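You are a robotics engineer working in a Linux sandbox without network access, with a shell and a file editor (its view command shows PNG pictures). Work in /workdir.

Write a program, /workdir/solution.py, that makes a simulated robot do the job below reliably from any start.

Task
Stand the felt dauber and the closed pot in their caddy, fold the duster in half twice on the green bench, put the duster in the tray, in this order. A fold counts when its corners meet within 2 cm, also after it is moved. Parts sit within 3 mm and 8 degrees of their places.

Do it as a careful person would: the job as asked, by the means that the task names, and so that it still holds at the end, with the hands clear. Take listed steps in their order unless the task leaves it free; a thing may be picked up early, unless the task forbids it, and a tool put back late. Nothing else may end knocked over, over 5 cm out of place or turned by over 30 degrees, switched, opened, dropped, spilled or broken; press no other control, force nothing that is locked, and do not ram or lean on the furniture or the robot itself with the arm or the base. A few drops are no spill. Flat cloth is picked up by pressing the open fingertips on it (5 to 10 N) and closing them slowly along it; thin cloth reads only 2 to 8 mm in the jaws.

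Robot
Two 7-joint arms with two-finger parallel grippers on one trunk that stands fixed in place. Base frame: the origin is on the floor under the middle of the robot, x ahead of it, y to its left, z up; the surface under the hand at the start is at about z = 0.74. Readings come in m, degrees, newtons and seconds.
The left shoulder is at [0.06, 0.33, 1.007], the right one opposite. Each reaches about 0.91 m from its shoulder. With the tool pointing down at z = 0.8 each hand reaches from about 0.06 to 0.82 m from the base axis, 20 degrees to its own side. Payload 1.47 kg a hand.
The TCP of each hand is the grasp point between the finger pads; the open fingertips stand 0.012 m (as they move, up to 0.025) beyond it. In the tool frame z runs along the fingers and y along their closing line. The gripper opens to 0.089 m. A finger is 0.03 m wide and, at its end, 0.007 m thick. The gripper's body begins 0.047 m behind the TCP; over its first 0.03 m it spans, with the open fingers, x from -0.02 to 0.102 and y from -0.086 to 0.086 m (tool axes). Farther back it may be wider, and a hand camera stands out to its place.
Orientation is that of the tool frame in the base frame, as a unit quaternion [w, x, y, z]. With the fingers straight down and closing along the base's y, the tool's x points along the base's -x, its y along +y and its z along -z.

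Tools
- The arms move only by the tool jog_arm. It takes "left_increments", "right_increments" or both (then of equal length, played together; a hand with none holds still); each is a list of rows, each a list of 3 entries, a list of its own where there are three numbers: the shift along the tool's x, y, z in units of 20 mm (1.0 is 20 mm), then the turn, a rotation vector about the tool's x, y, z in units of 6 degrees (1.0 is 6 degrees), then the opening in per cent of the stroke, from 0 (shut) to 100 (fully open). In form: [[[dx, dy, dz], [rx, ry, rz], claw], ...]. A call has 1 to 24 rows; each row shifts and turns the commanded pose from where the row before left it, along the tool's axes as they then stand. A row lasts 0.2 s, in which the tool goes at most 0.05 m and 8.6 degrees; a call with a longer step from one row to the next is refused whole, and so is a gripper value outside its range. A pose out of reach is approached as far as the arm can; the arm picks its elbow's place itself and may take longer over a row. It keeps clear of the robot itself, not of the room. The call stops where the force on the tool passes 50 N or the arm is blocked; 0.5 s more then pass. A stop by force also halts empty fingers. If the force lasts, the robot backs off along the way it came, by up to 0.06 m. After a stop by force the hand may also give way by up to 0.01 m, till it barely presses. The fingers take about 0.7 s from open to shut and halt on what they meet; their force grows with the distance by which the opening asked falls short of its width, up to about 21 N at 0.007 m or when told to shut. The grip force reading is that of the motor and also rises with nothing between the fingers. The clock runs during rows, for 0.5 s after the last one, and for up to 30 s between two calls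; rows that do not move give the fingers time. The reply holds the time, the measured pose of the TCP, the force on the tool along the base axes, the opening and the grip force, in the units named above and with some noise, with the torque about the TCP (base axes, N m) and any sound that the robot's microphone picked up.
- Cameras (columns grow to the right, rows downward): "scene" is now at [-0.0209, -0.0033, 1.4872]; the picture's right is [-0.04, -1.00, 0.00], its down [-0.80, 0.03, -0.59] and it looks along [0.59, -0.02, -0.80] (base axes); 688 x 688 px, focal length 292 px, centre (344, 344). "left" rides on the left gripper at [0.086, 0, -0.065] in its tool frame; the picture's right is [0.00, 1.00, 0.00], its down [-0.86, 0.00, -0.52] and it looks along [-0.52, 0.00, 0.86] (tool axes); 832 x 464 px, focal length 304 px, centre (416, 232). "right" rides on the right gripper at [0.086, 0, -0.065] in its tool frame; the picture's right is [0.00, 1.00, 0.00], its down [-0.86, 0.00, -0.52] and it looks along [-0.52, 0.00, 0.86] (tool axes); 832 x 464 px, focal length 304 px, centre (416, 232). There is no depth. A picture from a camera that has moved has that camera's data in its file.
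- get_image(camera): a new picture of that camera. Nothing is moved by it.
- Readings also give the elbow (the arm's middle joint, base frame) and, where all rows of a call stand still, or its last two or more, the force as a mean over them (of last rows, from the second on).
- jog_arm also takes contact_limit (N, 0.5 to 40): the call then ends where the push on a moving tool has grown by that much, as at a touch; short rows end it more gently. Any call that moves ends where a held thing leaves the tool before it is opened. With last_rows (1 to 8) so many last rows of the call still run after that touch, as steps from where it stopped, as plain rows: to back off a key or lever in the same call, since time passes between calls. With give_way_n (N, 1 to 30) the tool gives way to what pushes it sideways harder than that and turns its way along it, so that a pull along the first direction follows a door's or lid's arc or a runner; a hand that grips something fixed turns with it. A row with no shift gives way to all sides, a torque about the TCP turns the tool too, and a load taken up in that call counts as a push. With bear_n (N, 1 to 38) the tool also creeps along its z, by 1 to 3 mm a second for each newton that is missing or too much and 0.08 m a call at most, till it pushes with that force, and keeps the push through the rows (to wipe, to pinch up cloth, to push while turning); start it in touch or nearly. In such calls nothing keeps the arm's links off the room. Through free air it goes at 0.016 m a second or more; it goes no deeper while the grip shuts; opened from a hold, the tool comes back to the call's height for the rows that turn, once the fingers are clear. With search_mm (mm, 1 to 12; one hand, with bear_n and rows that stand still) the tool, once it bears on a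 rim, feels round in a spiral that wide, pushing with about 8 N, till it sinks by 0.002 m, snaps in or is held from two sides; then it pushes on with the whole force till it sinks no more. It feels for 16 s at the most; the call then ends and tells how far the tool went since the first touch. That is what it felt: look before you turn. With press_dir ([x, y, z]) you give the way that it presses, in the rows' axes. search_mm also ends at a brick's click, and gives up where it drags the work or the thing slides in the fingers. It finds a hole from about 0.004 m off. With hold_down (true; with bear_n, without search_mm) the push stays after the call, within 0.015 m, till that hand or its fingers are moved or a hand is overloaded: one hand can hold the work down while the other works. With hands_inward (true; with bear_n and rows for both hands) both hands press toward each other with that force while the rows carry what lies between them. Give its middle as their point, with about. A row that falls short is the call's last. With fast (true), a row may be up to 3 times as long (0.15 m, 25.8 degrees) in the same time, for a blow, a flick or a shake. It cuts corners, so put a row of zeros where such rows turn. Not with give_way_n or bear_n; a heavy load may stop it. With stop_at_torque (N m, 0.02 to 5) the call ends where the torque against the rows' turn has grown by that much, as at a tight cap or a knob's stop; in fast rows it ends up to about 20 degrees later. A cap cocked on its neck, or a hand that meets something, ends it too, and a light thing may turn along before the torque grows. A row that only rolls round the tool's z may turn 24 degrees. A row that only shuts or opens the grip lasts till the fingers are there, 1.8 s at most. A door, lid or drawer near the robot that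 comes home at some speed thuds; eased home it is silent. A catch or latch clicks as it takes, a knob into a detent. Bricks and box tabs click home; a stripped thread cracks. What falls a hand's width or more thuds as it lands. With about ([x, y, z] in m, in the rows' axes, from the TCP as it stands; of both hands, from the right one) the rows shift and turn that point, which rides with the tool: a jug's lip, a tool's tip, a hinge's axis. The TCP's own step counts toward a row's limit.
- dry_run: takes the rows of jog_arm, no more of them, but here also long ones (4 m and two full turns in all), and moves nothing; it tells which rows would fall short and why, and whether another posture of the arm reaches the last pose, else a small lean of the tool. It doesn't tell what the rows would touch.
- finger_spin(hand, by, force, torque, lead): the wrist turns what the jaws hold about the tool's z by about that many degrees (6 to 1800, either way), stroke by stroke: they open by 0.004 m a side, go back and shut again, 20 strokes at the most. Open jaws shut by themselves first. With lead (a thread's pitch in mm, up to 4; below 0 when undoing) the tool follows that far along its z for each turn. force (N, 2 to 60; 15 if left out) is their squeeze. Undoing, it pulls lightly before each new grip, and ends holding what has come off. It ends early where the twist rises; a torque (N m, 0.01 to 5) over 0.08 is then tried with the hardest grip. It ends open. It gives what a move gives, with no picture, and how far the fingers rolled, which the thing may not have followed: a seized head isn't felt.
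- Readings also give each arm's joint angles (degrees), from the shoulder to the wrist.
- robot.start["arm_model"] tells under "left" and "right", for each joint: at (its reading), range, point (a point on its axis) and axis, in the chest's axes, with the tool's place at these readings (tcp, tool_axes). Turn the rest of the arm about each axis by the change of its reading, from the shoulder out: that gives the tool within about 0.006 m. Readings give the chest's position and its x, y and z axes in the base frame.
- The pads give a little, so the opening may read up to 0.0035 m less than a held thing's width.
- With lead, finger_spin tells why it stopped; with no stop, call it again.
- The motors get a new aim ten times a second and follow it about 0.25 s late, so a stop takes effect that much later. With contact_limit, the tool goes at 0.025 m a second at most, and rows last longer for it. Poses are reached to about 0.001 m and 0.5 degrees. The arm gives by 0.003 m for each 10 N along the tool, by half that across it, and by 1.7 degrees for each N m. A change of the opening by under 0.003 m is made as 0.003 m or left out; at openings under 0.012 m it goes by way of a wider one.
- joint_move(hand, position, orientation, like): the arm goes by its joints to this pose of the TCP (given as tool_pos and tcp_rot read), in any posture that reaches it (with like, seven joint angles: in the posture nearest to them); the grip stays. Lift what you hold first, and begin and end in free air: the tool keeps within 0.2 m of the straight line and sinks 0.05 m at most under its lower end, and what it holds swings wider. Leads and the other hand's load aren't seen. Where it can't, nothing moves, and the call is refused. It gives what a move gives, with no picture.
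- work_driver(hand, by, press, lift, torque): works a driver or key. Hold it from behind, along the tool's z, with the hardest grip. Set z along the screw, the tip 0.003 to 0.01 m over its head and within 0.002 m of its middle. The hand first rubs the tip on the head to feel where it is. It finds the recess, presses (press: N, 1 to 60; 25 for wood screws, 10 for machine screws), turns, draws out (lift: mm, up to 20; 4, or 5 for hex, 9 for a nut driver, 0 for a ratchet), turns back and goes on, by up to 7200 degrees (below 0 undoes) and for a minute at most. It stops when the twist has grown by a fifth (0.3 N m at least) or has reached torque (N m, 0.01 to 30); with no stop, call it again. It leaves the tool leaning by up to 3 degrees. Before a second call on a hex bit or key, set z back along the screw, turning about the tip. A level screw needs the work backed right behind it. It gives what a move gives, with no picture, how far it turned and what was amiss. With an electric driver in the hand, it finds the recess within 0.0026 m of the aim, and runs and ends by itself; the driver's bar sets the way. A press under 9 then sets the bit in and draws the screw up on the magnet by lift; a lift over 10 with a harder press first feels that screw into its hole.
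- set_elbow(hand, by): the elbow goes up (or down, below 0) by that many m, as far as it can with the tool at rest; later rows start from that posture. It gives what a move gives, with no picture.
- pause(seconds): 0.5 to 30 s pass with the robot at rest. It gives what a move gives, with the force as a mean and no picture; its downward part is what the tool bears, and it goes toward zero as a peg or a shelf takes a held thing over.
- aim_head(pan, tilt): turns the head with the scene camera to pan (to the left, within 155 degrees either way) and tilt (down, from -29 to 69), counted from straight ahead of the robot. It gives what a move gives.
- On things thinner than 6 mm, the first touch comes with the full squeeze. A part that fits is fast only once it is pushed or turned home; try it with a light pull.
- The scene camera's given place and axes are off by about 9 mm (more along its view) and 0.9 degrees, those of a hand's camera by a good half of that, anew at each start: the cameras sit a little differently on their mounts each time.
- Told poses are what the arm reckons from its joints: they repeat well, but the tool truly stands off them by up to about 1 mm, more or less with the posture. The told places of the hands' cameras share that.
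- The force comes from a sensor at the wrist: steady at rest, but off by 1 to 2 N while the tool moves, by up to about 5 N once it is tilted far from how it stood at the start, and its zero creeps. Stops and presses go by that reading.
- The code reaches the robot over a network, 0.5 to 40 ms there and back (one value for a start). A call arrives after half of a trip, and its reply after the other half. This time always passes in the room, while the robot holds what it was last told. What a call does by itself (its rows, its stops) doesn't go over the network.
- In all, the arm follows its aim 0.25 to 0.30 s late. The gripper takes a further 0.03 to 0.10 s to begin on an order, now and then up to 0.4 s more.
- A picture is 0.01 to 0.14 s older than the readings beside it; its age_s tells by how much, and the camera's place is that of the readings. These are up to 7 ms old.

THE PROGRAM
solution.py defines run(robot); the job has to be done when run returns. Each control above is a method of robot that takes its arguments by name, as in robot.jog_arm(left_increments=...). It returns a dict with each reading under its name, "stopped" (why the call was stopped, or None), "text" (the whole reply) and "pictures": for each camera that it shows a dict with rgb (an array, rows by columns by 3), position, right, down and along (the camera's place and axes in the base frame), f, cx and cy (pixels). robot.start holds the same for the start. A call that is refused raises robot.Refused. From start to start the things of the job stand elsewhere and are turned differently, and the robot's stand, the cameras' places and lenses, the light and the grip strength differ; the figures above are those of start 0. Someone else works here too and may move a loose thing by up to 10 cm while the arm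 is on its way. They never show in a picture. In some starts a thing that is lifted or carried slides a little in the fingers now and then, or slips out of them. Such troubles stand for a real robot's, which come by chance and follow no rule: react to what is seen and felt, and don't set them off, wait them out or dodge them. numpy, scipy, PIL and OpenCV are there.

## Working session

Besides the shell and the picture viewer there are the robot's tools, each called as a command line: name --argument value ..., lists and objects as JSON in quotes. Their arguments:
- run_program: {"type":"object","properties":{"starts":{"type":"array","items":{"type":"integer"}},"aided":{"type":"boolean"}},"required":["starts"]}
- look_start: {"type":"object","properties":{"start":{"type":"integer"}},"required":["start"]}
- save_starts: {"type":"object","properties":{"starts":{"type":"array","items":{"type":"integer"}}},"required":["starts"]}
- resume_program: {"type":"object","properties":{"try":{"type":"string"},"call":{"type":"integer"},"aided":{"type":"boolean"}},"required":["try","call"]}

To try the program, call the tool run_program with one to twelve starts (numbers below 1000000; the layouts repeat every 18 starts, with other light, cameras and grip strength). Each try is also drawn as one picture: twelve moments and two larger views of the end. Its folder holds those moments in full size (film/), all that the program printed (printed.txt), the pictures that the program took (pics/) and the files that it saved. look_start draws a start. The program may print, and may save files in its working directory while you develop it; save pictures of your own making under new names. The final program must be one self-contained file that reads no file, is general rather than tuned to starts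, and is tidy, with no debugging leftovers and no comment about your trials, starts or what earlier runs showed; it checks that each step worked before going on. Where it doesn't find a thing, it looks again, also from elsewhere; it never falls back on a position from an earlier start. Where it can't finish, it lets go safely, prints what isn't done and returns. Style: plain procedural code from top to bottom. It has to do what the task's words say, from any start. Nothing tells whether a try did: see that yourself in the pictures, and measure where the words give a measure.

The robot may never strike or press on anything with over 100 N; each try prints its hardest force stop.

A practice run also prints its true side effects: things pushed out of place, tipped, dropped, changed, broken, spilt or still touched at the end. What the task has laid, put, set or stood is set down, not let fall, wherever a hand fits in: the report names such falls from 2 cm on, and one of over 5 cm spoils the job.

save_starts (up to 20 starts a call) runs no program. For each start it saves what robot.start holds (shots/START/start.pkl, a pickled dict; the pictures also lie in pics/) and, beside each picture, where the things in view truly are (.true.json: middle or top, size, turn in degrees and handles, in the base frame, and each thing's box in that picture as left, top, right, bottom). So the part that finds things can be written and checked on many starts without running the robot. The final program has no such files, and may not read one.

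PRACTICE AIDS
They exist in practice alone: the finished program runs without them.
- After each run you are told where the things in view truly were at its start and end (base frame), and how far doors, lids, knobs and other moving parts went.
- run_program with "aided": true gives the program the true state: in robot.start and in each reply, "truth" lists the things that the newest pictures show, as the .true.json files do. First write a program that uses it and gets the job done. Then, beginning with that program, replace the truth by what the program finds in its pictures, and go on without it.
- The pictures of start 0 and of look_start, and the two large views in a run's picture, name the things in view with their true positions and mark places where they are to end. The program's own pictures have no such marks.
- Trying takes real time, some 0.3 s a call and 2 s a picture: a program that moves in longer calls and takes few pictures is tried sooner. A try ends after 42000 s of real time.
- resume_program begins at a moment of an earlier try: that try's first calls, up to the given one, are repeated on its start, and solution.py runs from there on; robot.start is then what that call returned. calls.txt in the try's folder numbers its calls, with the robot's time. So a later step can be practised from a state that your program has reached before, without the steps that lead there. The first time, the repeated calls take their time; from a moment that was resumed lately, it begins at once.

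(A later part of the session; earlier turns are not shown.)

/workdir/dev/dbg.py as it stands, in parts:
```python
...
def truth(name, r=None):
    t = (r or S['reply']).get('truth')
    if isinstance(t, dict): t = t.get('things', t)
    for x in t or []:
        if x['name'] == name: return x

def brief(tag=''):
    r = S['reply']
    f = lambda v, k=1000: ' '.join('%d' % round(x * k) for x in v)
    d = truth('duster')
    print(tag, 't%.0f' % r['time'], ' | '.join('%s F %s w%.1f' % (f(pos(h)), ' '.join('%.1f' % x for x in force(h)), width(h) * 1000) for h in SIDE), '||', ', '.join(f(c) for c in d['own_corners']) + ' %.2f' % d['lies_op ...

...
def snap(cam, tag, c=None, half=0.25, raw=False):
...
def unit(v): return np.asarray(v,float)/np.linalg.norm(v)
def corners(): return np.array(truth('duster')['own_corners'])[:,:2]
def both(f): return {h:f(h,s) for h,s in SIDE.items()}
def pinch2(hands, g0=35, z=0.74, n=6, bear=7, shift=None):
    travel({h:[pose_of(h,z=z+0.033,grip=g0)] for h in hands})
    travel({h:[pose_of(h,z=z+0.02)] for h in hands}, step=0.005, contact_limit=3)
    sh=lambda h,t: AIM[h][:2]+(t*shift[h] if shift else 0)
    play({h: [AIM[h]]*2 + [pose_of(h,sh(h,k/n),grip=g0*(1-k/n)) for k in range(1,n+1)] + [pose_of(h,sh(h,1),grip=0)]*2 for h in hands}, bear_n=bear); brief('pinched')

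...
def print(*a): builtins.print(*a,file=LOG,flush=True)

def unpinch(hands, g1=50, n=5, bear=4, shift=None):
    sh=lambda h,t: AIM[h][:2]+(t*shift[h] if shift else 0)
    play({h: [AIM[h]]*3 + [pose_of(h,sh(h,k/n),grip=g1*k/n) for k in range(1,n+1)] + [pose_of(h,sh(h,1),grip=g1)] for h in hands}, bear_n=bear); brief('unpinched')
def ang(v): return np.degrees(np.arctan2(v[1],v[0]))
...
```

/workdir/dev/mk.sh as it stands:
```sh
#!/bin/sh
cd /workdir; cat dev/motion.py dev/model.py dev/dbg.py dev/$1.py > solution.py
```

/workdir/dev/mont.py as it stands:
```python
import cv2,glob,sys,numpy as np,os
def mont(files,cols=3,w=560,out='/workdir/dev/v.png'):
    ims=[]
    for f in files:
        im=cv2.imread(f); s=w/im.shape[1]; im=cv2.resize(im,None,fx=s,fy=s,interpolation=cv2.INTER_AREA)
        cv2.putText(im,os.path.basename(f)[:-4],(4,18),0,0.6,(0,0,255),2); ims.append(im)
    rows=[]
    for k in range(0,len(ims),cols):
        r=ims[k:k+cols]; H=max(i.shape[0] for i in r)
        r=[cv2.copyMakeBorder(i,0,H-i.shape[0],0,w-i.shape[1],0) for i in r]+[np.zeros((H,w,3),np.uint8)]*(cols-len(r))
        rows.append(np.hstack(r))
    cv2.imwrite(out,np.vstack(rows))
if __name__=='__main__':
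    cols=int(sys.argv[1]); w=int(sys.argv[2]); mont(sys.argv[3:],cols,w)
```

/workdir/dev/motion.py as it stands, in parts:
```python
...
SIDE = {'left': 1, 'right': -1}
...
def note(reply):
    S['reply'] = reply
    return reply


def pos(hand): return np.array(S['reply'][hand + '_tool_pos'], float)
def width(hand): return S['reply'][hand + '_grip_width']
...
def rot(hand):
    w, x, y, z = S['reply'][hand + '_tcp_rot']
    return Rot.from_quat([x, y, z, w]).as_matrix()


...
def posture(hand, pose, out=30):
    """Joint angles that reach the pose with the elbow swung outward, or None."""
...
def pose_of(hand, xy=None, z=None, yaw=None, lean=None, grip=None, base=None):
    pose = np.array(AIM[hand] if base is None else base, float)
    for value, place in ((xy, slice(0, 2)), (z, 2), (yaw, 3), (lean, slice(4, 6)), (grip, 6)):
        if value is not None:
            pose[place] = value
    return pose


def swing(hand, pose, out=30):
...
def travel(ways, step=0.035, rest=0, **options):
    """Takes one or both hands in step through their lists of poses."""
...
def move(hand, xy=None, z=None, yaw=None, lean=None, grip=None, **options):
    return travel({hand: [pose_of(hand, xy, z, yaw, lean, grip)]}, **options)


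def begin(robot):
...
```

View /workdir/dev/v.jpg

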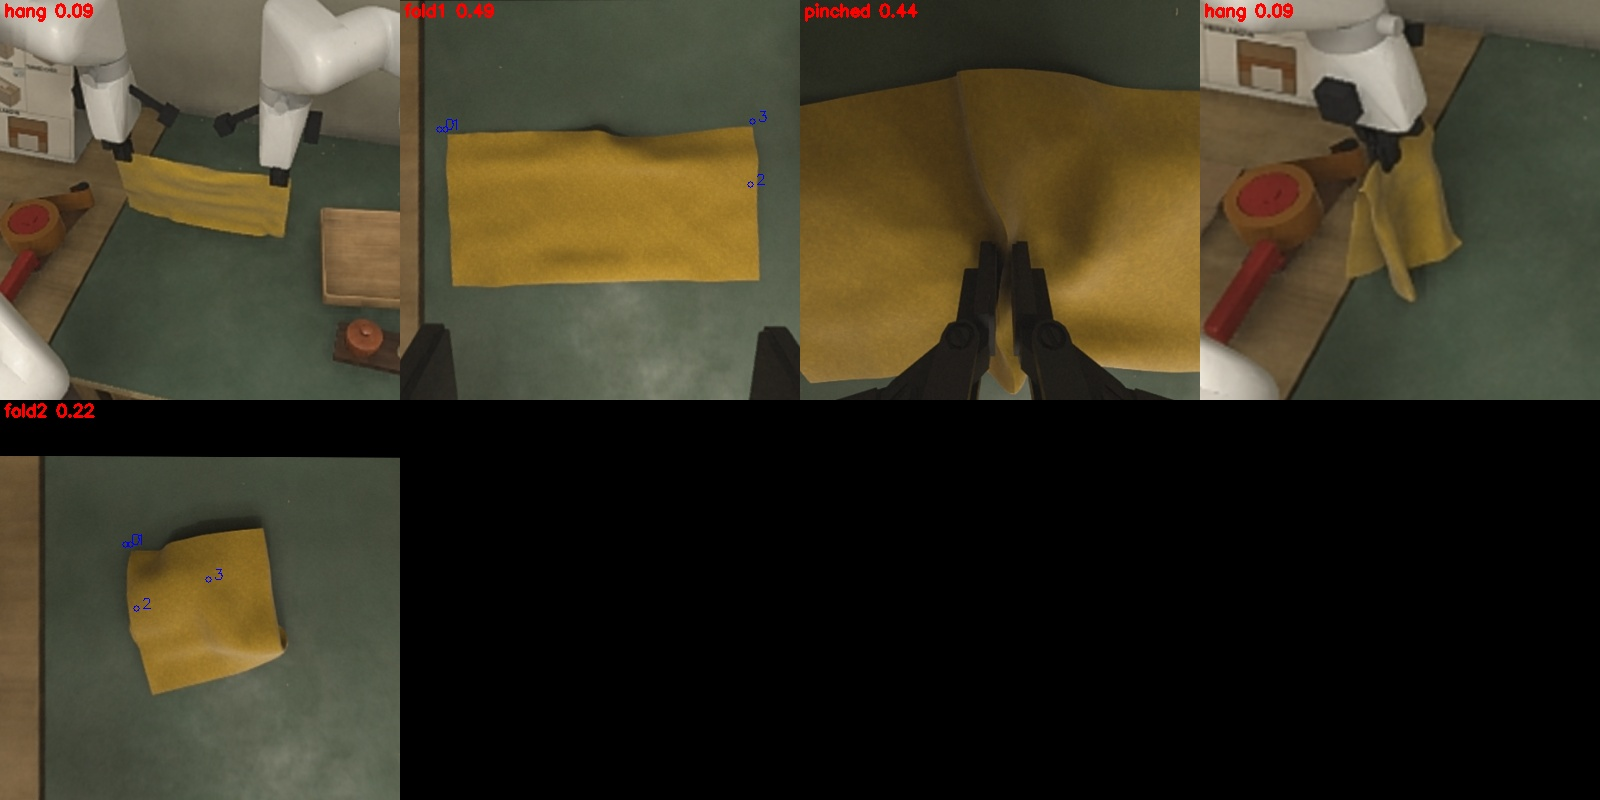

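```bash
cd /workdir; cat >> dev/dbg.py <<'EOF'
def gaps(tag):
    t=truth('duster'); C=np.array(t['own_corners']); d=lambda i,j:np.linalg.norm(C[i]-C[j])*1000
    print(tag,'01 %.0f 23 %.0f 03 %.0f 12 %.0f 02 %.0f 13 %.0f top %.3f'%(d(0,1),d(2,3),d(0,3),d(1,2),d(0,2),d(1,3),t['top_z']))
EOF
cat > dev/e12.py <<'EOF'
def run(robot):
    begin(robot); note(robot.pause(seconds=0.5))
    b=truth('green bench')['top']; x0=b[0]-.34; y1=b[1]+.64
    yc=y1-0.17; xc=max(x0+0.025,0.32)+0.15
    def view(tag):
        move('right',(0.45,-0.25),0.95)
        swing('left',pose_of('left',(xc+0.03,yc),1.0,180))
        move('left',grip=100)
        snap('left',tag,half=0.2); gaps(tag)
    C=corners()
    e=unit(C[1]-C[2]); th=ang(e)-90; n=np.array([-e[1],e[0]]); L=np.linalg.norm(C[1]-C[2])
    P={'left':C[1]-n*L/2-0.017*e,'right':C[2]-n*L/2+0.017*e}
    for h,s in SIDE.items(): swing(h,pose_of(h,P[h],0.85,s*90+th))
    pinch2(SIDE,50)
    if min(map(width,SIDE))<0.0008: return
    way=lambda W:both(lambda h,s:[pose_of(h,P[h]-x*n,z,grip=g) for x,z,g in W])
    travel(way([(0,0.925,0),(-0.14,0.925,0)]),0.02,rest=3); brief('up'); gaps('up')
    travel(way([(-0.13,0.905,0),(-0.09,0.885,0),(-0.04,0.85,0),(0.02,0.80,0),(0.06,0.775,0),(0.08,0.772,0)]),0.02); brief('laid'); gaps('laid')
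    travel(way([(0.08,0.772,20),(0.08,0.774,20),(0.12,0.78,20),(0.12,0.88,20)]),0.02); brief('open')
    view('fold1')
    C=corners(); a=(C[0]+C[1])/2; b=(C[2]+C[3])/2
    e=unit(a-b); th=ang(e)-90; n=np.array([-e[1],e[0]]); p=(a+b)/2-n*L/4
    P={'left':p+0.055*n,'right':p-0.055*n}
    print(P)
    swing('left',pose_of('left',P['left'],0.85,th+360*0+0+180*0,lean=0*n),45)
    for lean in (0,10,20):
      for yl,yr in ((0,-180),(180,-180),(0,0),(180,0)):
        print(lean,yl,yr,posture('left',pose_of('left',P['left'],0.77,yl,-lean*n)) is not None, posture('right',pose_of('right',P['right'],0.77,yr,lean*n)) is not None)
EOF
dev/mk.sh e12
```

```text
(no output)
```

resume_program --try "014_start3" --call 63 --aided true

```text
start 3: the program ran to its end; ended at 158 s after 14 calls; force stops 0; side effects: none; picture: runs/016_start3/film.png
truly, at the start (base frame, m): caddy middle [0.4, -0.1, 0.748], turned -90.0 degrees; turned pot middle [0.301, -0.05, 0.759], turned 38.0 degrees; turned lid middle [0.372, 0.063, 0.756], turned -110.0 degrees; felt dauber middle [0.384, -0.203, 0.767], turned 22.0 degrees; duster middle [0.463, 0.233, 0.756], its own corners [[0.508, 0.251, 0.741], [0.549, 0.168, 0.761], [0.335, 0.225, 0.741], [0.469, 0.322, 0.741]], 29% lying open; green bench top [0.59, -0.22, 0.74], turned 180.0 degrees; tray top [0.589, -0.086, 0.745], turned -80.0 degrees; maple pillar middle [0.362, -0.273, 0.822], turned -90.0 degrees; maple pillar middle [0.362, -0.321, 0.822], turned -90.0 degrees; maple pillar middle [0.362, -0.369, 0.822], turned -90.0 degrees; red candle middle [0.308, -0.273, 0.78], turned -90.0 degrees; red candle middle [0.308, -0.321, 0.78], turned -90.0 degrees; maple pillar middle [0.362, -0.417, 0.822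], turned -90.0 degrees; vane wheel middle [0.528, -0.33, 0.763], turned -90.0 degrees; pillar rack middle [0.335, -0.345, 0.752], turned -90.0 degrees; red candle middle [0.308, -0.369, 0.78], turned -90.0 degrees
truly, at the end (base frame, m): caddy middle [0.4, -0.1, 0.748], turned -90.0 degrees; turned pot middle [0.4, -0.073, 0.763], turned 39.0 degrees; turned lid middle [0.4, -0.073, 0.79], turned -110.0 degrees; felt dauber middle [0.399, -0.142, 0.771], turned 22.0 degrees; duster middle [0.474, 0.244, 0.742], its own corners [[0.4, 0.402, 0.741], [0.399, 0.394, 0.741], [0.406, 0.087, 0.742], [0.405, 0.087, 0.741]], 49% lying open; green bench top [0.59, -0.22, 0.74], turned 180.0 degrees; tray top [0.589, -0.086, 0.745], turned -80.0 degrees; maple pillar middle [0.362, -0.273, 0.822], turned -90.0 degrees; maple pillar middle [0.362, -0.321, 0.822], turned -90.0 degrees; maple pillar middle [0.362, -0.369, 0.822], turned -90.0 degrees; vane wheel middle [0.528, -0.33, 0.763], turned -90.0 degrees; red candle middle [0.308, -0.273, 0.78], turned -90.0 degrees; maple pillar middle [0.362, -0.417, 0.822], turned -90.0 degrees; red candle middle [0.308, -0.321, 0.78], turned -90.0 degrees; pillar rack middle [0.335, -0.345, 0.752], turned -90.0 degrees; red candle middle [0.308, -0.369, 0.78], turned -90.0 degrees
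truly, parts that move: postal carton right wall turns from 90 (shut) to 0 (open) degrees: 2 at the start, 2 to 2 on the way, 2 at the end; postal carton right top flap turns from 90 (shut) to 0 (open) degrees: -0 at the start, -0 to -0 on the way, -0 at the end; postal carton right bottom flap turns from 90 (shut) to 0 (open) degrees: -0 at the start, -0 to -0 on the way, -0 at the end; postal carton back wall turns from 90 (shut) to 0 (open) degrees: 178 at the start, 178 to 178 on the way, 178 at the end; postal carton back top flap turns from 90 (shut) to 0 (open) degrees: 0 at the start, 0 to 0 on the way, 0 at the end; postal carton back bottom flap turns from 90 (shut) to 0 (open) degrees: 0 at the start, 0 to 0 on the way, 0 at the end
```

```bash
cd /workdir; cat runs/016_start3/log.txt; cp runs/016_start3/dbg.jpg dev/v.jpg; tail -n 5 runs/016_start3/calls.txt
```

```text
pinched t136 462 380 766 F -0.8 0.5 7.4 w1.9 | 468 110 766 F 0.0 0.8 6.7 w1.9 || 544 402 741, 326 395 741, 333 86 741, 607 95 741 0.82
up t140 320 379 922 F 0.3 -0.3 -0.1 w1.9 | 328 104 920 F 0.4 -0.1 -0.1 w1.9 || 316 402 757, 315 395 758, 313 87 758, 322 86 753 0.10
up 01 7 23 10 03 316 12 308 02 315 13 309 top 0.913
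laid t144 540 382 769 F 0.0 -0.1 1.1 w1.9 | 546 109 767 F 0.1 -0.1 2.1 w1.9 || 400 402 741, 399 394 741, 407 86 741, 408 85 741 0.48
laid 01 8 23 1 03 317 12 308 02 316 13 309 top 0.759
open t147 580 384 877 F 0.1 -0.1 0.2 w18.0 | 587 110 874 F 0.3 0.0 0.0 w18.0 || 400 402 741, 399 394 741, 406 87 742, 405 87 741 0.49
fold1 01 8 23 1 03 315 12 307 02 315 13 307 top 0.756
{'left': array([0.4242659 , 0.24291992]), 'right': array([0.53424543, 0.24504171])}
0 0 -180 True False
0 180 -180 True False
0 0 0 True False
0 180 0 True False
10 0 -180 True False
10 180 -180 True False
10 0 0 True False
10 180 0 True False
20 0 -180 True False
20 180 -180 True False
20 0 0 True False
20 180 0 True False
73 150.2 s jog_arm
74 152.9 s joint_move
75 154.3 s jog_arm
76 154.3 s get_image
77 158.1 s joint_move
```

```bash
cd /workdir; cat > dev/e13.py <<'EOF'
VAR=1
def run(robot):
    begin(robot); note(robot.pause(seconds=0.5))
    b=truth('green bench')['top']; x0=b[0]-.34; y1=b[1]+.64
    yc=y1-0.17; xc=max(x0+0.025,0.32)+0.15; L=0.307
    def view(tag):
        if pos('right')[1]>-0.2: move('right',(0.45,-0.25),0.95)
        swing('left',pose_of('left',(xc+0.05,yc),0.97,180))
        move('left',grip=100)
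        snap('left',tag,half=0.15); gaps(tag)
    C=corners(); a=(C[0]+C[1])/2; b=(C[2]+C[3])/2
    e=unit(a-b); th=ang(e)-90; n=np.array([e[1],-e[0]]); p=(a+b)/2+n*L/4
    LAY=[(0.01,0.905,0),(0.05,0.885,0),(0.10,0.85,0),(0.16,0.80,0),(0.20,0.777,0),(0.22,0.774,0)]
    REL=[(0.22,0.774,25),(0.22,0.776,25),(0.26,0.782,25),(0.26,0.88,25)]
    if VAR==1:
        h='left'
        swing(h,pose_of(h,p,0.85,180+th))
        pinch2([h],70); snap(h,'pinched',raw=True)
        if width(h)<0.0008: return
        way=lambda W:{h:[pose_of(h,p+(0.12-x)*e,z,grip=g) for x,z,g in W]}
        travel(way([(0.12,0.925,0),(0,0.925,0)]),0.02,rest=3); brief('up'); gaps('up')
        snap('scene','hang',c=(*(p+0.12*e),0.85),raw=80)
    else:
        P={'left':p+0.055*n,'right':p-0.055*n}
        swing('left',pose_of('left',P['left'],0.85,180+th,lean=(0,0)),50)
        swing('right',pose_of('right',P['right']-[0,0.2],0.85,th),50)
        move('right',P['right'],0.85,lean=10*n)
        pinch2(SIDE,55); snap('left','pinched',raw=True); snap('right','pinched',raw=True)
        if min(map(width,SIDE))<0.0008: return
        way=lambda W:both(lambda h,s:[pose_of(h,P[h]+(x-0.16)*e-0.04*n,z,grip=g) for x,z,g in W])
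        travel(way([(0.16,0.925,0),(0,0.925,0)]),0.02,rest=3); brief('up'); gaps('up')
        snap('scene','hang',c=(*(p-0.16*e),0.85),raw=80)
    travel(way(LAY),0.02); brief('laid'); gaps('laid')
    travel(way(REL),0.02); brief('open')
    view('fold2')
EOF
dev/mk.sh e13
```

```text
(no output)
```

resume_program --try "016_start3" --call 76 --aided true

```text
start 3: the program ran to its end; ended at 176 s after 13 calls; force stops 0; side effects: none; picture: runs/017_start3/film.png
truly, at the start (base frame, m): caddy middle [0.4, -0.1, 0.748], turned -90.0 degrees; turned pot middle [0.301, -0.05, 0.759], turned 38.0 degrees; turned lid middle [0.372, 0.063, 0.756], turned -110.0 degrees; felt dauber middle [0.384, -0.203, 0.767], turned 22.0 degrees; duster middle [0.463, 0.233, 0.756], its own corners [[0.508, 0.251, 0.741], [0.549, 0.168, 0.761], [0.335, 0.225, 0.741], [0.469, 0.322, 0.741]], 29% lying open; green bench top [0.59, -0.22, 0.74], turned 180.0 degrees; tray top [0.589, -0.086, 0.745], turned -80.0 degrees; maple pillar middle [0.362, -0.273, 0.822], turned -90.0 degrees; maple pillar middle [0.362, -0.321, 0.822], turned -90.0 degrees; maple pillar middle [0.362, -0.369, 0.822], turned -90.0 degrees; red candle middle [0.308, -0.273, 0.78], turned -90.0 degrees; red candle middle [0.308, -0.321, 0.78], turned -90.0 degrees; maple pillar middle [0.362, -0.417, 0.822], turned -90.0 degrees; vane wheel middle [0.528, -0.33, 0.763], turned -90.0 degrees; pillar rack middle [0.335, -0.345, 0.752], turned -90.0 degrees; red candle middle [0.308, -0.369, 0.78], turned -90.0 degrees
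truly, at the end (base frame, m): caddy middle [0.4, -0.1, 0.748], turned -90.0 degrees; turned pot middle [0.4, -0.073, 0.763], turned 39.0 degrees; turned lid middle [0.4, -0.073, 0.79], turned -110.0 degrees; felt dauber middle [0.399, -0.142, 0.771], turned 22.0 degrees; duster middle [0.485, 0.222, 0.753], its own corners [[0.48, 0.364, 0.747], [0.407, 0.257, 0.741], [0.439, 0.283, 0.752], [0.484, 0.17, 0.741]], 26% lying open; green bench top [0.59, -0.22, 0.74], turned 180.0 degrees; tray top [0.589, -0.086, 0.745], turned -80.0 degrees; maple pillar middle [0.362, -0.273, 0.822], turned -90.0 degrees; maple pillar middle [0.362, -0.321, 0.822], turned -90.0 degrees; maple pillar middle [0.362, -0.369, 0.822], turned -90.0 degrees; vane wheel middle [0.528, -0.33, 0.763], turned -90.0 degrees; red candle middle [0.308, -0.273, 0.78], turned -90.0 degrees; maple pillar middle [0.362, -0.417, 0.822], turned -90.0 degrees; red candle middle [0.308, -0.321, 0.78], turned -90.0 degrees; pillar rack middle [0.335, -0.345, 0.752], turned -90.0 degrees; red candle middle [0.308, -0.369, 0.78], turned -90.0 degrees
truly, parts that move: postal carton right wall turns from 90 (shut) to 0 (open) degrees: 2 at the start, 2 to 2 on the way, 2 at the end; postal carton right top flap turns from 90 (shut) to 0 (open) degrees: -0 at the start, -0 to -0 on the way, -0 at the end; postal carton right bottom flap turns from 90 (shut) to 0 (open) degrees: -0 at the start, -0 to -0 on the way, -0 at the end; postal carton back wall turns from 90 (shut) to 0 (open) degrees: 178 at the start, 178 to 178 on the way, 178 at the end; postal carton back top flap turns from 90 (shut) to 0 (open) degrees: 0 at the start, 0 to 0 on the way, 0 at the end; postal carton back bottom flap turns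 from 90 (shut) to 0 (open) degrees: 0 at the start, 0 to 0 on the way, 0 at the end
```

```bash
cd /workdir; sed -i 's/^VAR=1/VAR=2/' dev/e13.py; dev/mk.sh e13
```

```text
(no output)
```

resume_program --try "016_start3" --call 76 --aided true

```text
start 3: the program ran to its end; ended at 190 s after 17 calls; force stops 0; side effects: none; picture: runs/018_start3/film.png
truly, at the start (base frame, m): caddy middle [0.4, -0.1, 0.748], turned -90.0 degrees; turned pot middle [0.301, -0.05, 0.759], turned 38.0 degrees; turned lid middle [0.372, 0.063, 0.756], turned -110.0 degrees; felt dauber middle [0.384, -0.203, 0.767], turned 22.0 degrees; duster middle [0.463, 0.233, 0.756], its own corners [[0.508, 0.251, 0.741], [0.549, 0.168, 0.761], [0.335, 0.225, 0.741], [0.469, 0.322, 0.741]], 29% lying open; green bench top [0.59, -0.22, 0.74], turned 180.0 degrees; tray top [0.589, -0.086, 0.745], turned -80.0 degrees; maple pillar middle [0.362, -0.273, 0.822], turned -90.0 degrees; maple pillar middle [0.362, -0.321, 0.822], turned -90.0 degrees; maple pillar middle [0.362, -0.369, 0.822], turned -90.0 degrees; red candle middle [0.308, -0.273, 0.78], turned -90.0 degrees; red candle middle [0.308, -0.321, 0.78], turned -90.0 degrees; maple pillar middle [0.362, -0.417, 0.822], turned -90.0 degrees; vane wheel middle [0.528, -0.33, 0.763], turned -90.0 degrees; pillar rack middle [0.335, -0.345, 0.752], turned -90.0 degrees; red candle middle [0.308, -0.369, 0.78], turned -90.0 degrees
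truly, at the end (base frame, m): caddy middle [0.4, -0.1, 0.748], turned -90.0 degrees; turned pot middle [0.4, -0.073, 0.763], turned 39.0 degrees; turned lid middle [0.4, -0.073, 0.79], turned -110.0 degrees; felt dauber middle [0.399, -0.142, 0.771], turned 22.0 degrees; duster middle [0.426, 0.245, 0.744], its own corners [[0.357, 0.163, 0.741], [0.346, 0.19, 0.742], [0.346, 0.181, 0.741], [0.356, 0.163, 0.741]], 27% lying open; green bench top [0.59, -0.22, 0.74], turned 180.0 degrees; tray top [0.589, -0.086, 0.745], turned -80.0 degrees; maple pillar middle [0.362, -0.273, 0.822], turned -90.0 degrees; maple pillar middle [0.362, -0.321, 0.822], turned -90.0 degrees; maple pillar middle [0.362, -0.369, 0.822], turned -90.0 degrees; vane wheel middle [0.528, -0.33, 0.763], turned -90.0 degrees; red candle middle [0.308, -0.273, 0.78], turned -90.0 degrees; maple pillar middle [0.362, -0.417, 0.822], turned -90.0 degrees; red candle middle [0.308, -0.321, 0.78], turned -90.0 degrees; pillar rack middle [0.335, -0.345, 0.752], turned -90.0 degrees; red candle middle [0.308, -0.369, 0.78], turned -90.0 degrees
truly, parts that move: postal carton back top flap turns from 90 (shut) to 0 (open) degrees: 0 at the start, 0 to 0 on the way, 0 at the end; postal carton back wall turns from 90 (shut) to 0 (open) degrees: 178 at the start, 178 to 178 on the way, 178 at the end; postal carton back bottom flap turns from 90 (shut) to 0 (open) degrees: 0 at the start, 0 to 0 on the way, 0 at the end
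```

```bash
cd /workdir; cat runs/017_start3/log.txt runs/018_start3/log.txt; python3 dev/mont.py 1 1600 runs/017_start3/dbg.jpg runs/018_start3/dbg.jpg
```

```text
pinched t163 480 243 767 F -1.1 0.2 9.2 w10.3 | 450 -249 947 F 0.2 0.2 -0.1 w18.0 || 402 381 741, 403 370 742, 409 110 742, 407 105 741 0.43
up t167 475 364 922 F 0.2 -0.1 -0.3 w10.3 | 450 -249 947 F 0.1 0.2 -0.1 w18.0 || 426 382 741, 418 358 766, 433 349 751, 493 228 741 0.17
up 01 36 23 135 03 168 12 23 02 35 13 152 top 0.915
laid t171 479 145 770 F 0.3 0.1 0.3 w10.3 | 450 -249 947 F 0.1 0.2 -0.2 w18.0 || 480 368 741, 413 272 741, 440 286 752, 485 174 740 0.25
laid 01 117 23 121 03 194 12 32 02 92 13 122 top 0.780
open t174 480 105 876 F 0.2 0.0 -0.3 w22.3 | 450 -249 947 F 0.2 0.4 -0.1 w18.0 || 480 364 747, 407 257 741, 439 283 752, 484 170 741 0.26
fold2 01 130 23 122 03 194 12 43 02 91 13 116 top 0.779
pinched t171 535 244 766 F -0.3 -0.3 7.1 w3.2 | 425 245 769 F 0.6 0.8 7.0 w2.4 || 402 386 741, 400 374 741, 406 105 742, 405 102 741 0.44
up t176 496 84 922 F -0.2 -0.1 -0.1 w3.2 | 387 82 921 F 0.4 0.4 -0.1 w2.4 || 364 73 751, 364 78 770, 364 49 765, 366 54 753 0.09
up 01 20 23 13 03 19 12 29 02 28 13 29 top 0.913
laid t180 492 305 772 F -1.6 -1.3 0.7 w3.2 | 384 301 770 F 2.3 -0.2 3.6 w2.4 || 362 159 741, 350 187 742, 363 160 743, 361 158 742 0.24
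laid 01 30 23 3 03 2 12 30 02 2 13 31 top 0.770
SHORT [' reach, approached as far as the arm can: row 8 (row 8: the arm is stretched; short by 0.02 m and 0.0 degrees)']
open t183 492 345 839 F 0.3 -0.1 -0.2 w22.1 | 381 340 815 F 0.3 0.3 0.1 w22.3 || 357 163 741, 346 190 742, 346 181 741, 356 163 741 0.27
fold2 01 29 23 21 03 1 12 9 02 21 13 29 top 0.771
```

View /workdir/dev/v.png

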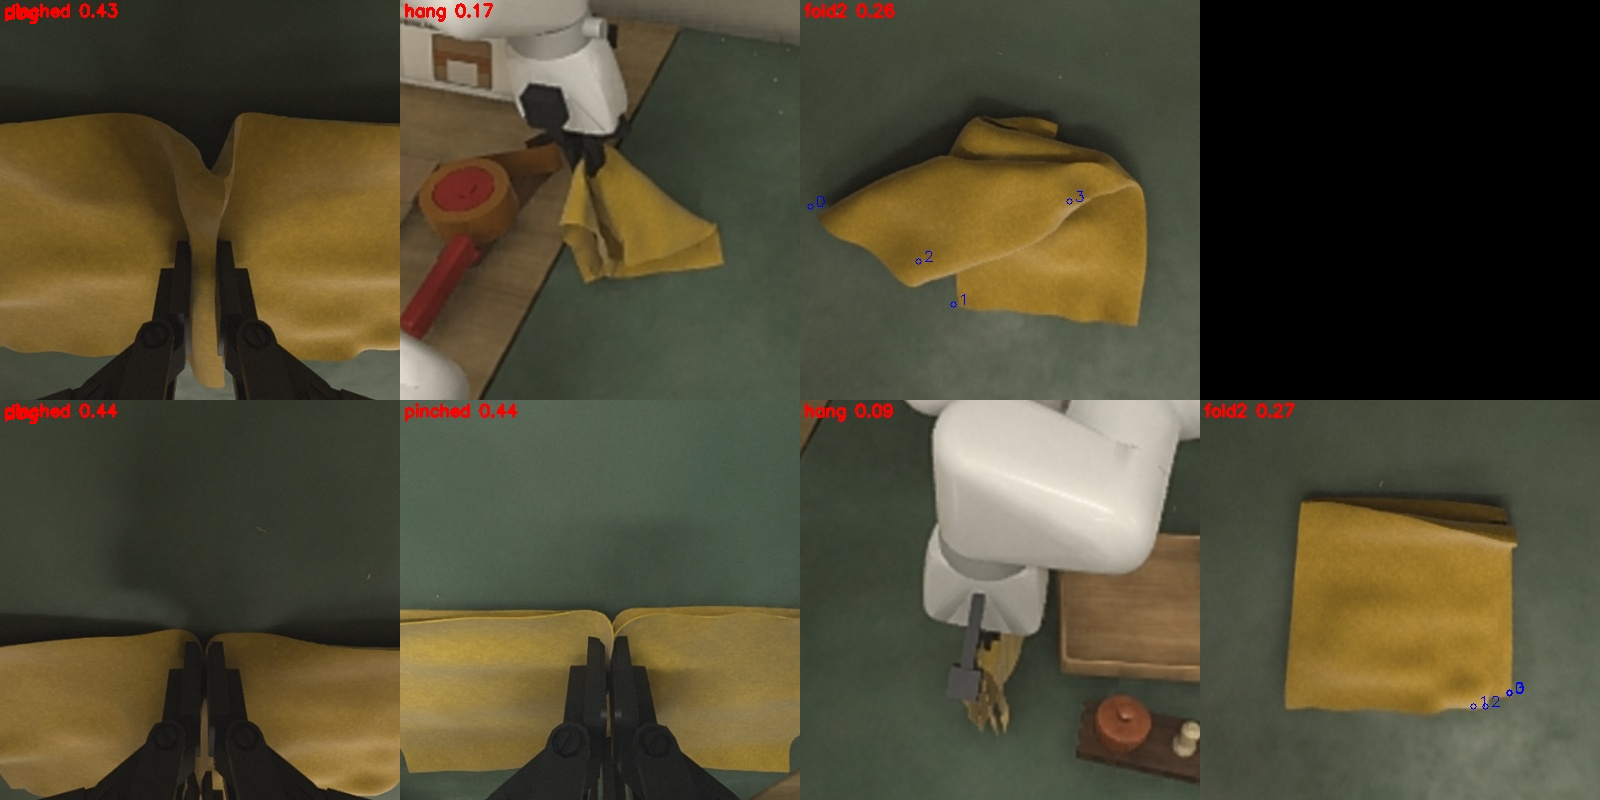

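```bash
cd /workdir; cat > dev/e14.py <<'EOF'
G0,BEAR,N,IN=55,10,10,0.055
def run(robot):
    begin(robot); note(robot.pause(seconds=0.5))
    b=truth('green bench')['top']; x0=b[0]-.34; y1=b[1]+.64
    yc=y1-0.17; xc=max(x0+0.025,0.32)+0.15; L=0.307
    C=corners(); a=(C[0]+C[1])/2; b=(C[2]+C[3])/2
    e=unit(a-b); th=ang(e)-90; n=np.array([e[1],-e[0]]); p=(a+b)/2+n*L/4
    P={'left':p+0.055*n,'right':p-IN*n}
    swing('left',pose_of('left',P['left'],0.85,180+th,lean=(0,0)),50)
    swing('right',pose_of('right',P['right']-[0,0.2],0.85,th),50)
    move('right',P['right'],0.85)
    print(G0,BEAR,N,IN)
    pinch2(SIDE,G0,n=N,bear=BEAR); snap('right','pinched',raw=True)
    if min(map(width,SIDE))<0.0008: return
    travel(both(lambda h,s:[pose_of(h,z=0.93)]),0.02,rest=3); brief('up'); gaps('up')
    snap('right','up',raw=True)
    c=np.array([0.36,0.17])
    travel(both(lambda h,s:[pose_of(h,p+(c-p)*k/5+s*0.055*np.array([np.cos(k*np.pi/10),np.sin(k*np.pi/10)]),0.93,(180 if s>0 else 0)+(90*k/5 if s>0 else 30*k/5)) for k in range(1,3)]),0.02,rest=3); brief('turned'); gaps('turned')
EOF
dev/mk.sh e14
```

```text
(no output)
```

resume_program --try "016_start3" --call 76 --aided true

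```text
start 3: the program ran to its end; ended at 179 s after 11 calls; force stops 0; side effects: wx cloth is still touched; picture: runs/019_start3/film.png
truly, at the start (base frame, m): caddy middle [0.4, -0.1, 0.748], turned -90.0 degrees; turned pot middle [0.301, -0.05, 0.759], turned 38.0 degrees; turned lid middle [0.372, 0.063, 0.756], turned -110.0 degrees; felt dauber middle [0.384, -0.203, 0.767], turned 22.0 degrees; duster middle [0.463, 0.233, 0.756], its own corners [[0.508, 0.251, 0.741], [0.549, 0.168, 0.761], [0.335, 0.225, 0.741], [0.469, 0.322, 0.741]], 29% lying open; green bench top [0.59, -0.22, 0.74], turned 180.0 degrees; tray top [0.589, -0.086, 0.745], turned -80.0 degrees; maple pillar middle [0.362, -0.273, 0.822], turned -90.0 degrees; maple pillar middle [0.362, -0.321, 0.822], turned -90.0 degrees; maple pillar middle [0.362, -0.369, 0.822], turned -90.0 degrees; red candle middle [0.308, -0.273, 0.78], turned -90.0 degrees; red candle middle [0.308, -0.321, 0.78], turned -90.0 degrees; maple pillar middle [0.362, -0.417, 0.822], turned -90.0 degrees; vane wheel middle [0.528, -0.33, 0.763], turned -90.0 degrees; pillar rack middle [0.335, -0.345, 0.752], turned -90.0 degrees; red candle middle [0.308, -0.369, 0.78], turned -90.0 degrees
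truly, at the end (base frame, m): caddy middle [0.4, -0.1, 0.748], turned -90.0 degrees; turned pot middle [0.4, -0.073, 0.763], turned 39.0 degrees; turned lid middle [0.4, -0.073, 0.79], turned -110.0 degrees; felt dauber middle [0.399, -0.142, 0.771], turned 22.0 degrees; duster middle [0.444, 0.223, 0.818], its own corners [[0.433, 0.279, 0.741], [0.378, 0.194, 0.744], [0.363, 0.166, 0.774], [0.494, 0.181, 0.741]], 12% lying open; green bench top [0.59, -0.22, 0.74], turned 180.0 degrees; tray top [0.589, -0.086, 0.745], turned -80.0 degrees; red tape gun middle [0.454, 0.55, 0.769], turned 0.0 degrees; tray middle [0.589, -0.086, 0.755], turned -80.0 degrees
```

```bash
cd /workdir; sed -i 's/^G0,BEAR,N,IN=.*/G0,BEAR,N,IN=42,10,10,0.068/' dev/e14.py; dev/mk.sh e14
```

```text
(no output)
```

resume_program --try "016_start3" --call 76 --aided true

```text
start 3: the program ran to its end; ended at 178 s after 11 calls; force stops 0; side effects: wx cloth is still touched; picture: runs/020_start3/film.png
truly, at the start (base frame, m): caddy middle [0.4, -0.1, 0.748], turned -90.0 degrees; turned pot middle [0.301, -0.05, 0.759], turned 38.0 degrees; turned lid middle [0.372, 0.063, 0.756], turned -110.0 degrees; felt dauber middle [0.384, -0.203, 0.767], turned 22.0 degrees; duster middle [0.463, 0.233, 0.756], its own corners [[0.508, 0.251, 0.741], [0.549, 0.168, 0.761], [0.335, 0.225, 0.741], [0.469, 0.322, 0.741]], 29% lying open; green bench top [0.59, -0.22, 0.74], turned 180.0 degrees; tray top [0.589, -0.086, 0.745], turned -80.0 degrees; maple pillar middle [0.362, -0.273, 0.822], turned -90.0 degrees; maple pillar middle [0.362, -0.321, 0.822], turned -90.0 degrees; maple pillar middle [0.362, -0.369, 0.822], turned -90.0 degrees; red candle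 middle [0.308, -0.273, 0.78], turned -90.0 degrees; red candle middle [0.308, -0.321, 0.78], turned -90.0 degrees; maple pillar middle [0.362, -0.417, 0.822], turned -90.0 degrees; vane wheel middle [0.528, -0.33, 0.763], turned -90.0 degrees; pillar rack middle [0.335, -0.345, 0.752], turned -90.0 degrees; red candle middle [0.308, -0.369, 0.78], turned -90.0 degrees
truly, at the end (base frame, m): caddy middle [0.4, -0.1, 0.748], turned -90.0 degrees; turned pot middle [0.4, -0.073, 0.763], turned 39.0 degrees; turned lid middle [0.4, -0.073, 0.79], turned -110.0 degrees; felt dauber middle [0.399, -0.142, 0.771], turned 22.0 degrees; duster middle [0.465, 0.232, 0.809], its own corners [[0.494, 0.312, 0.741], [0.398, 0.187, 0.744], [0.397, 0.18, 0.742], [0.502, 0.171, 0.741]], 14% lying open; green bench top [0.59, -0.22, 0.74], turned 180.0 degrees; tray top [0.589, -0.086, 0.745], turned -80.0 degrees; red tape gun middle [0.454, 0.55, 0.769], turned 0.0 degrees; tray middle [0.589, -0.086, 0.755], turned -80.0 degrees
```

```bash
cd /workdir; sed -i 's/^G0,BEAR,N,IN=.*/G0,BEAR,N,IN=72,10,14,0.062/' dev/e14.py; dev/mk.sh e14
```

```text
(no output)
```

resume_program --try "016_start3" --call 76 --aided true

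```text
start 3: the program ran to its end; ended at 174 s after 11 calls; force stops 0; side effects: wx cloth is still touched; picture: runs/021_start3/film.png
truly, at the start (base frame, m): caddy middle [0.4, -0.1, 0.748], turned -90.0 degrees; turned pot middle [0.301, -0.05, 0.759], turned 38.0 degrees; turned lid middle [0.372, 0.063, 0.756], turned -110.0 degrees; felt dauber middle [0.384, -0.203, 0.767], turned 22.0 degrees; duster middle [0.463, 0.233, 0.756], its own corners [[0.508, 0.251, 0.741], [0.549, 0.168, 0.761], [0.335, 0.225, 0.741], [0.469, 0.322, 0.741]], 29% lying open; green bench top [0.59, -0.22, 0.74], turned 180.0 degrees; tray top [0.589, -0.086, 0.745], turned -80.0 degrees; maple pillar middle [0.362, -0.273, 0.822], turned -90.0 degrees; maple pillar middle [0.362, -0.321, 0.822], turned -90.0 degrees; maple pillar middle [0.362, -0.369, 0.822], turned -90.0 degrees; red candle middle [0.308, -0.273, 0.78], turned -90.0 degrees; red candle middle [0.308, -0.321, 0.78], turned -90.0 degrees; maple pillar middle [0.362, -0.417, 0.822], turned -90.0 degrees; vane wheel middle [0.528, -0.33, 0.763], turned -90.0 degrees; pillar rack middle [0.335, -0.345, 0.752], turned -90.0 degrees; red candle middle [0.308, -0.369, 0.78], turned -90.0 degrees
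truly, at the end (base frame, m): caddy middle [0.4, -0.1, 0.748], turned -90.0 degrees; turned pot middle [0.4, -0.073, 0.763], turned 39.0 degrees; turned lid middle [0.4, -0.073, 0.79], turned -110.0 degrees; felt dauber middle [0.399, -0.142, 0.771], turned 22.0 degrees; duster middle [0.44, 0.222, 0.837], its own corners [[0.412, 0.221, 0.741], [0.395, 0.192, 0.763], [0.367, 0.168, 0.791], [0.455, 0.185, 0.741]], 10% lying open; green bench top [0.59, -0.22, 0.74], turned 180.0 degrees; tray top [0.589, -0.086, 0.745], turned -80.0 degrees; red tape gun middle [0.454, 0.55, 0.769], turned 0.0 degrees; tray middle [0.589, -0.086, 0.755], turned -80.0 degrees
```

```bash
cd /workdir; cat runs/019_start3/log.txt runs/020_start3/log.txt runs/021_start3/log.txt; python3 - <<'EOF'
import cv2,numpy as np
ims=[cv2.imread(f'/workdir/runs/0{k}_start3/dbg.jpg')[:,:800] for k in (19,20,21)]
cv2.imwrite('/workdir/dev/v.png',np.hstack([np.vstack([i[:,:400],i[:,400:]]) for i in ims]))
EOF
```

```text
SHORT ['ached as far as the arm can: row 6 (row 6: the arm would meet the other arm; short by 0.018 m and 0.0 degrees)']
55 10 10 0.055
pinched t173 536 244 766 F 0.7 0.0 10.8 w3.2 | 426 226 767 F 0.9 0.0 9.1 w4.3 || 418 392 741, 413 380 741, 410 106 741, 413 97 741 0.45
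up t176 535 244 925 F 0.0 0.0 -0.1 w3.2 | 424 226 922 F 0.3 0.2 -0.1 w1.9 || 460 288 741, 421 246 745, 396 211 775, 481 195 741 0.11
up 01 57 23 93 03 95 12 52 02 106 13 79 top 0.913
turned t178 475 247 925 F 1.6 0.5 -0.8 w3.2 | 386 182 923 F -1.0 -0.3 0.4 w1.9 || 433 279 741, 378 194 744, 363 166 774, 494 181 741 0.12
turned 01 101 23 136 03 115 12 44 02 137 13 117 top 0.913
SHORT ['oached as far as the arm can: row 6 (row 6: the arm would meet the other arm; short by 0.01 m and 0.0 degrees)']
42 10 10 0.068
pinched t172 536 244 767 F -0.5 -0.7 9.6 w9.2 | 413 234 767 F 1.0 -0.5 10.4 w0.8 || 411 395 741, 410 384 742, 400 109 742, 400 105 741 0.44
up t176 535 244 924 F 0.0 0.0 -0.3 w1.9 | 412 234 923 F 0.3 -0.1 -0.2 w0.8 || 495 312 741, 432 252 745, 427 223 744, 485 164 741 0.17
up 01 87 23 83 03 148 12 29 02 112 13 103 top 0.913
turned t178 475 248 924 F 0.9 0.2 -0.6 w1.9 | 385 184 923 F -0.4 -0.2 0.1 w0.8 || 494 312 741, 398 187 744, 397 180 742, 502 171 741 0.14
turned 01 158 23 105 03 141 12 7 02 164 13 105 top 0.913
SHORT ['ached as far as the arm can: row 6 (row 6: the arm would meet the other arm; short by 0.013 m and 0.0 degrees)']
72 10 14 0.062
pinched t168 535 244 766 F -1.6 1.0 9.9 w2.9 | 420 230 768 F 1.9 -0.5 8.9 w2.4 || 417 382 741, 413 369 741, 404 123 741, 406 116 741 0.41
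up t171 534 245 924 F -1.4 -0.5 -0.3 w2.9 | 418 231 924 F 1.9 0.3 -0.1 w2.4 || 463 255 741, 432 239 763, 396 223 790, 469 202 741 0.10
up 01 41 23 90 03 53 12 48 02 89 13 57 top 0.927
turned t174 475 248 925 F 1.1 0.0 -0.5 w2.9 | 385 183 924 F -0.6 0.2 0.4 w2.4 || 412 221 741, 395 192 763, 367 168 791, 455 185 741 0.10
turned 01 40 23 103 03 56 12 46 02 86 13 64 top 0.927
```

View /workdir/dev/v.png

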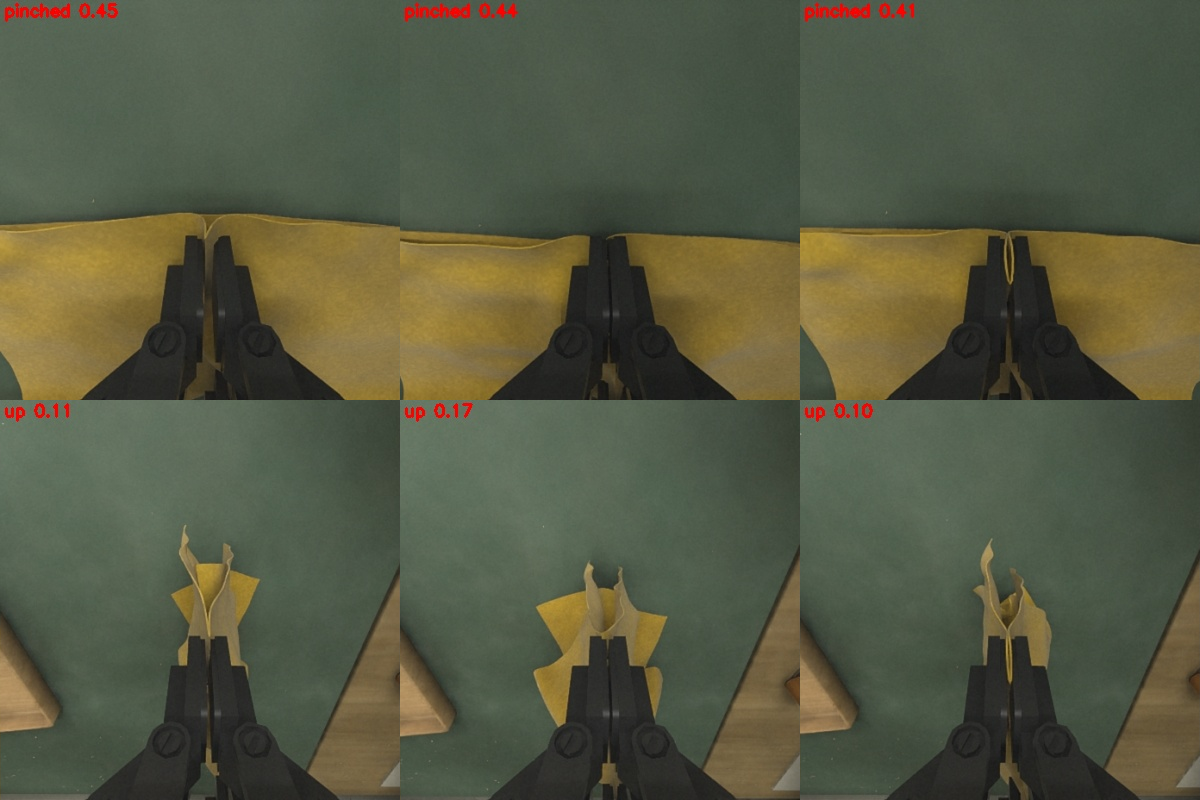

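```bash
cd /workdir; cat > dev/e15.py <<'EOF'
def run(robot):
    begin(robot); note(robot.pause(seconds=0.5))
    h='left'; first=True
    for lean,inside,g0,bear,dy in [(10,0.008,55,7,0),(10,0.008,55,7,0.06),(15,0.015,55,7,-0.06),(15,0.003,55,7,0.03),(10,0.003,55,10,-0.03),(0,0.004,55,5,0.015),(20,0.01,55,10,-0.015),(-12,0.025,55,7,0.045)]:
        C=corners(); a=(C[0]+C[1])/2; b=(C[2]+C[3])/2
        e=unit(a-b); th=ang(e)-90; n=np.array([e[1],-e[0]])
        t=np.radians(lean); off=0.025*np.sin(t)-0.015*np.cos(t)*np.sign(lean+1e-9)
        p=(a+b)/2+dy*e+(inside-off)*n
        if first: swing(h,pose_of(h,p,0.85,th,lean*n)); first=False
        move(h,p,0.80,th,lean*n,grip=g0)
        print(lean,inside,g0,bear,dy)
        pinch2([h],g0,bear=bear,z=0.742); D=(corners()-C)@e*1000
        print('   bottom',(D[3]-D[0]).round(),'top',(D[2]-D[1]).round())
        snap(h,'%d %d %d w%.1f'%(lean,inside*1000,bear,width(h)*1000),c=pos(h)+rot(h)[:,2]*0.025,raw=100)
        unpinch([h],g0,bear=bear); move(h,z=0.80)
EOF
dev/mk.sh e15
```

```text
(no output)
```

resume_program --try "016_start3" --call 76 --aided true

```text
start 3: the program ran to its end; ended at 268 s after 58 calls; force stops 1, the hardest at 79 N; side effects: none; picture: runs/022_start3/film.png
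truly, at the start (base frame, m): caddy middle [0.4, -0.1, 0.748], turned -90.0 degrees; turned pot middle [0.301, -0.05, 0.759], turned 38.0 degrees; turned lid middle [0.372, 0.063, 0.756], turned -110.0 degrees; felt dauber middle [0.384, -0.203, 0.767], turned 22.0 degrees; duster middle [0.463, 0.233, 0.756], its own corners [[0.508, 0.251, 0.741], [0.549, 0.168, 0.761], [0.335, 0.225, 0.741], [0.469, 0.322, 0.741]], 29% lying open; green bench top [0.59, -0.22, 0.74], turned 180.0 degrees; tray top [0.589, -0.086, 0.745], turned -80.0 degrees; maple pillar middle [0.362, -0.273, 0.822], turned -90.0 degrees; maple pillar middle [0.362, -0.321, 0.822], turned -90.0 degrees; maple pillar middle [0.362, -0.369, 0.822], turned -90.0 degrees; red candle middle [0.308, -0.273, 0.78], turned -90.0 degrees; red candle middle [0.308, -0.321, 0.78], turned -90.0 degrees; maple pillar middle [0.362, -0.417, 0.822], turned -90.0 degrees; vane wheel middle [0.528, -0.33, 0.763], turned -90.0 degrees; pillar rack middle [0.335, -0.345, 0.752], turned -90.0 degrees; red candle middle [0.308, -0.369, 0.78], turned -90.0 degrees
truly, at the end (base frame, m): caddy middle [0.4, -0.1, 0.748], turned -90.0 degrees; turned pot middle [0.4, -0.073, 0.763], turned 39.0 degrees; turned lid middle [0.4, -0.073, 0.79], turned -110.0 degrees; felt dauber middle [0.399, -0.142, 0.771], turned 22.0 degrees; duster middle [0.453, 0.236, 0.745], its own corners [[0.37, 0.363, 0.741], [0.359, 0.33, 0.741], [0.35, 0.15, 0.741], [0.393, 0.089, 0.741]], 46% lying open; green bench top [0.59, -0.22, 0.74], turned 180.0 degrees; tray top [0.589, -0.086, 0.745], turned -80.0 degrees; maple pillar middle [0.362, -0.273, 0.822], turned -90.0 degrees; maple pillar middle [0.362, -0.321, 0.822], turned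 -90.0 degrees; maple pillar middle [0.362, -0.369, 0.822], turned -90.0 degrees; vane wheel middle [0.528, -0.33, 0.763], turned -90.0 degrees; red candle middle [0.308, -0.273, 0.78], turned -90.0 degrees; maple pillar middle [0.362, -0.417, 0.822], turned -90.0 degrees; red candle middle [0.308, -0.321, 0.78], turned -90.0 degrees; pillar rack middle [0.335, -0.345, 0.752], turned -90.0 degrees; red candle middle [0.308, -0.369, 0.78], turned -90.0 degrees
```

```bash
cd /workdir; cat runs/022_start3/log.txt | sed 's/| [^|]*||/||/'; cp runs/022_start3/dbg.jpg dev/v.jpg
```

```text
10 0.008 55 7 0
pinched t170 422 242 769 F 0.1 0.4 7.0 w5.6 || 382 380 741, 382 372 741, 382 114 741, 394 97 741 0.47
   bottom 32.0 top 49.0
unpinched t174 422 243 767 F -1.0 0.2 7.3 w49.2 || 388 390 741, 388 382 741, 390 104 741, 402 87 741 0.48
10 0.008 55 7 0.06
pinched t185 410 300 768 F 0.7 -0.6 6.9 w7.2 || 379 369 741, 379 356 741, 374 115 741, 394 94 741 0.47
   bottom 29.0 top 38.0
unpinched t188 409 300 766 F -1.6 0.2 8.6 w49.2 || 388 393 741, 386 380 741, 374 116 741, 394 94 741 0.48
15 0.015 55 7 -0.06
pinched t197 408 186 770 F 0.3 0.7 5.7 w3.2 || 381 387 741, 379 374 741, 369 135 741, 387 113 741 0.46
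   bottom 25.0 top 26.0
unpinched t199 409 186 767 F -1.7 0.9 9.2 w49.6 || 381 387 741, 379 374 741, 372 111 741, 393 91 741 0.48
15 0.003 55 7 0.03
STOP stopped in row 3 (left hand): the force on the tool passed its limit at 79 N (the readings are from after the stop); the commanded pose is now the mea
pinched t205 395 270 765 F -4.7 4.6 13.4 w44.4 || 381 385 741, 377 369 741, 367 116 741, 393 91 741 0.49
   bottom 2.0 top 10.0
unpinched t213 396 266 765 F -5.1 -2.5 17.0 w50.4 || 379 381 741, 373 347 741, 360 127 741, 393 90 741 0.48
STOP stopped in row 1 (left hand): the held thing left the tool; the commanded pose is now the measured one
10 0.003 55 10 -0.03
pinched t225 391 206 768 F -2.6 1.2 13.1 w2.9 || 367 356 741, 364 326 741, 352 157 747, 393 91 741 0.45
   bottom 26.0 top 52.0
unpinched t229 390 206 765 F -3.7 2.0 12.2 w50.4 || 367 356 741, 364 326 741, 355 137 741, 397 85 741 0.46
STOP stopped in row 1 (left hand): the held thing left the tool; the commanded pose is now the measured one
0 0.004 55 5 0.015
pinched t238 390 241 767 F 0.5 -0.8 3.5 w2.9 || 358 336 741, 357 295 741, 352 131 741, 397 83 741 0.45
   bottom 19.0 top 27.0
unpinched t242 390 241 765 F -1.2 0.0 5.5 w49.2 || 369 362 741, 364 327 741, 353 133 741, 397 83 741 0.46
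20 0.01 55 10 -0.015
pinched t252 388 211 769 F -1.9 0.2 15.1 w2.9 || 370 363 741, 363 328 741, 349 170 746, 393 90 741 0.45
   bottom 7.0 top 37.0
unpinched t256 388 212 766 F -0.3 0.2 10.3 w50.4 || 370 363 741, 363 328 741, 351 151 741, 393 89 741 0.46
-12 0.025 55 7 0.045
pinched t264 384 278 769 F 0.6 -0.2 6.6 w1.6 || 361 337 741, 365 300 751, 350 150 741, 393 89 741 0.45
   bottom 26.0 top 28.0
unpinched t267 383 278 767 F -0.6 0.7 7.2 w48.8 || 370 363 741, 359 325 742, 350 150 741, 393 89 741 0.46
```

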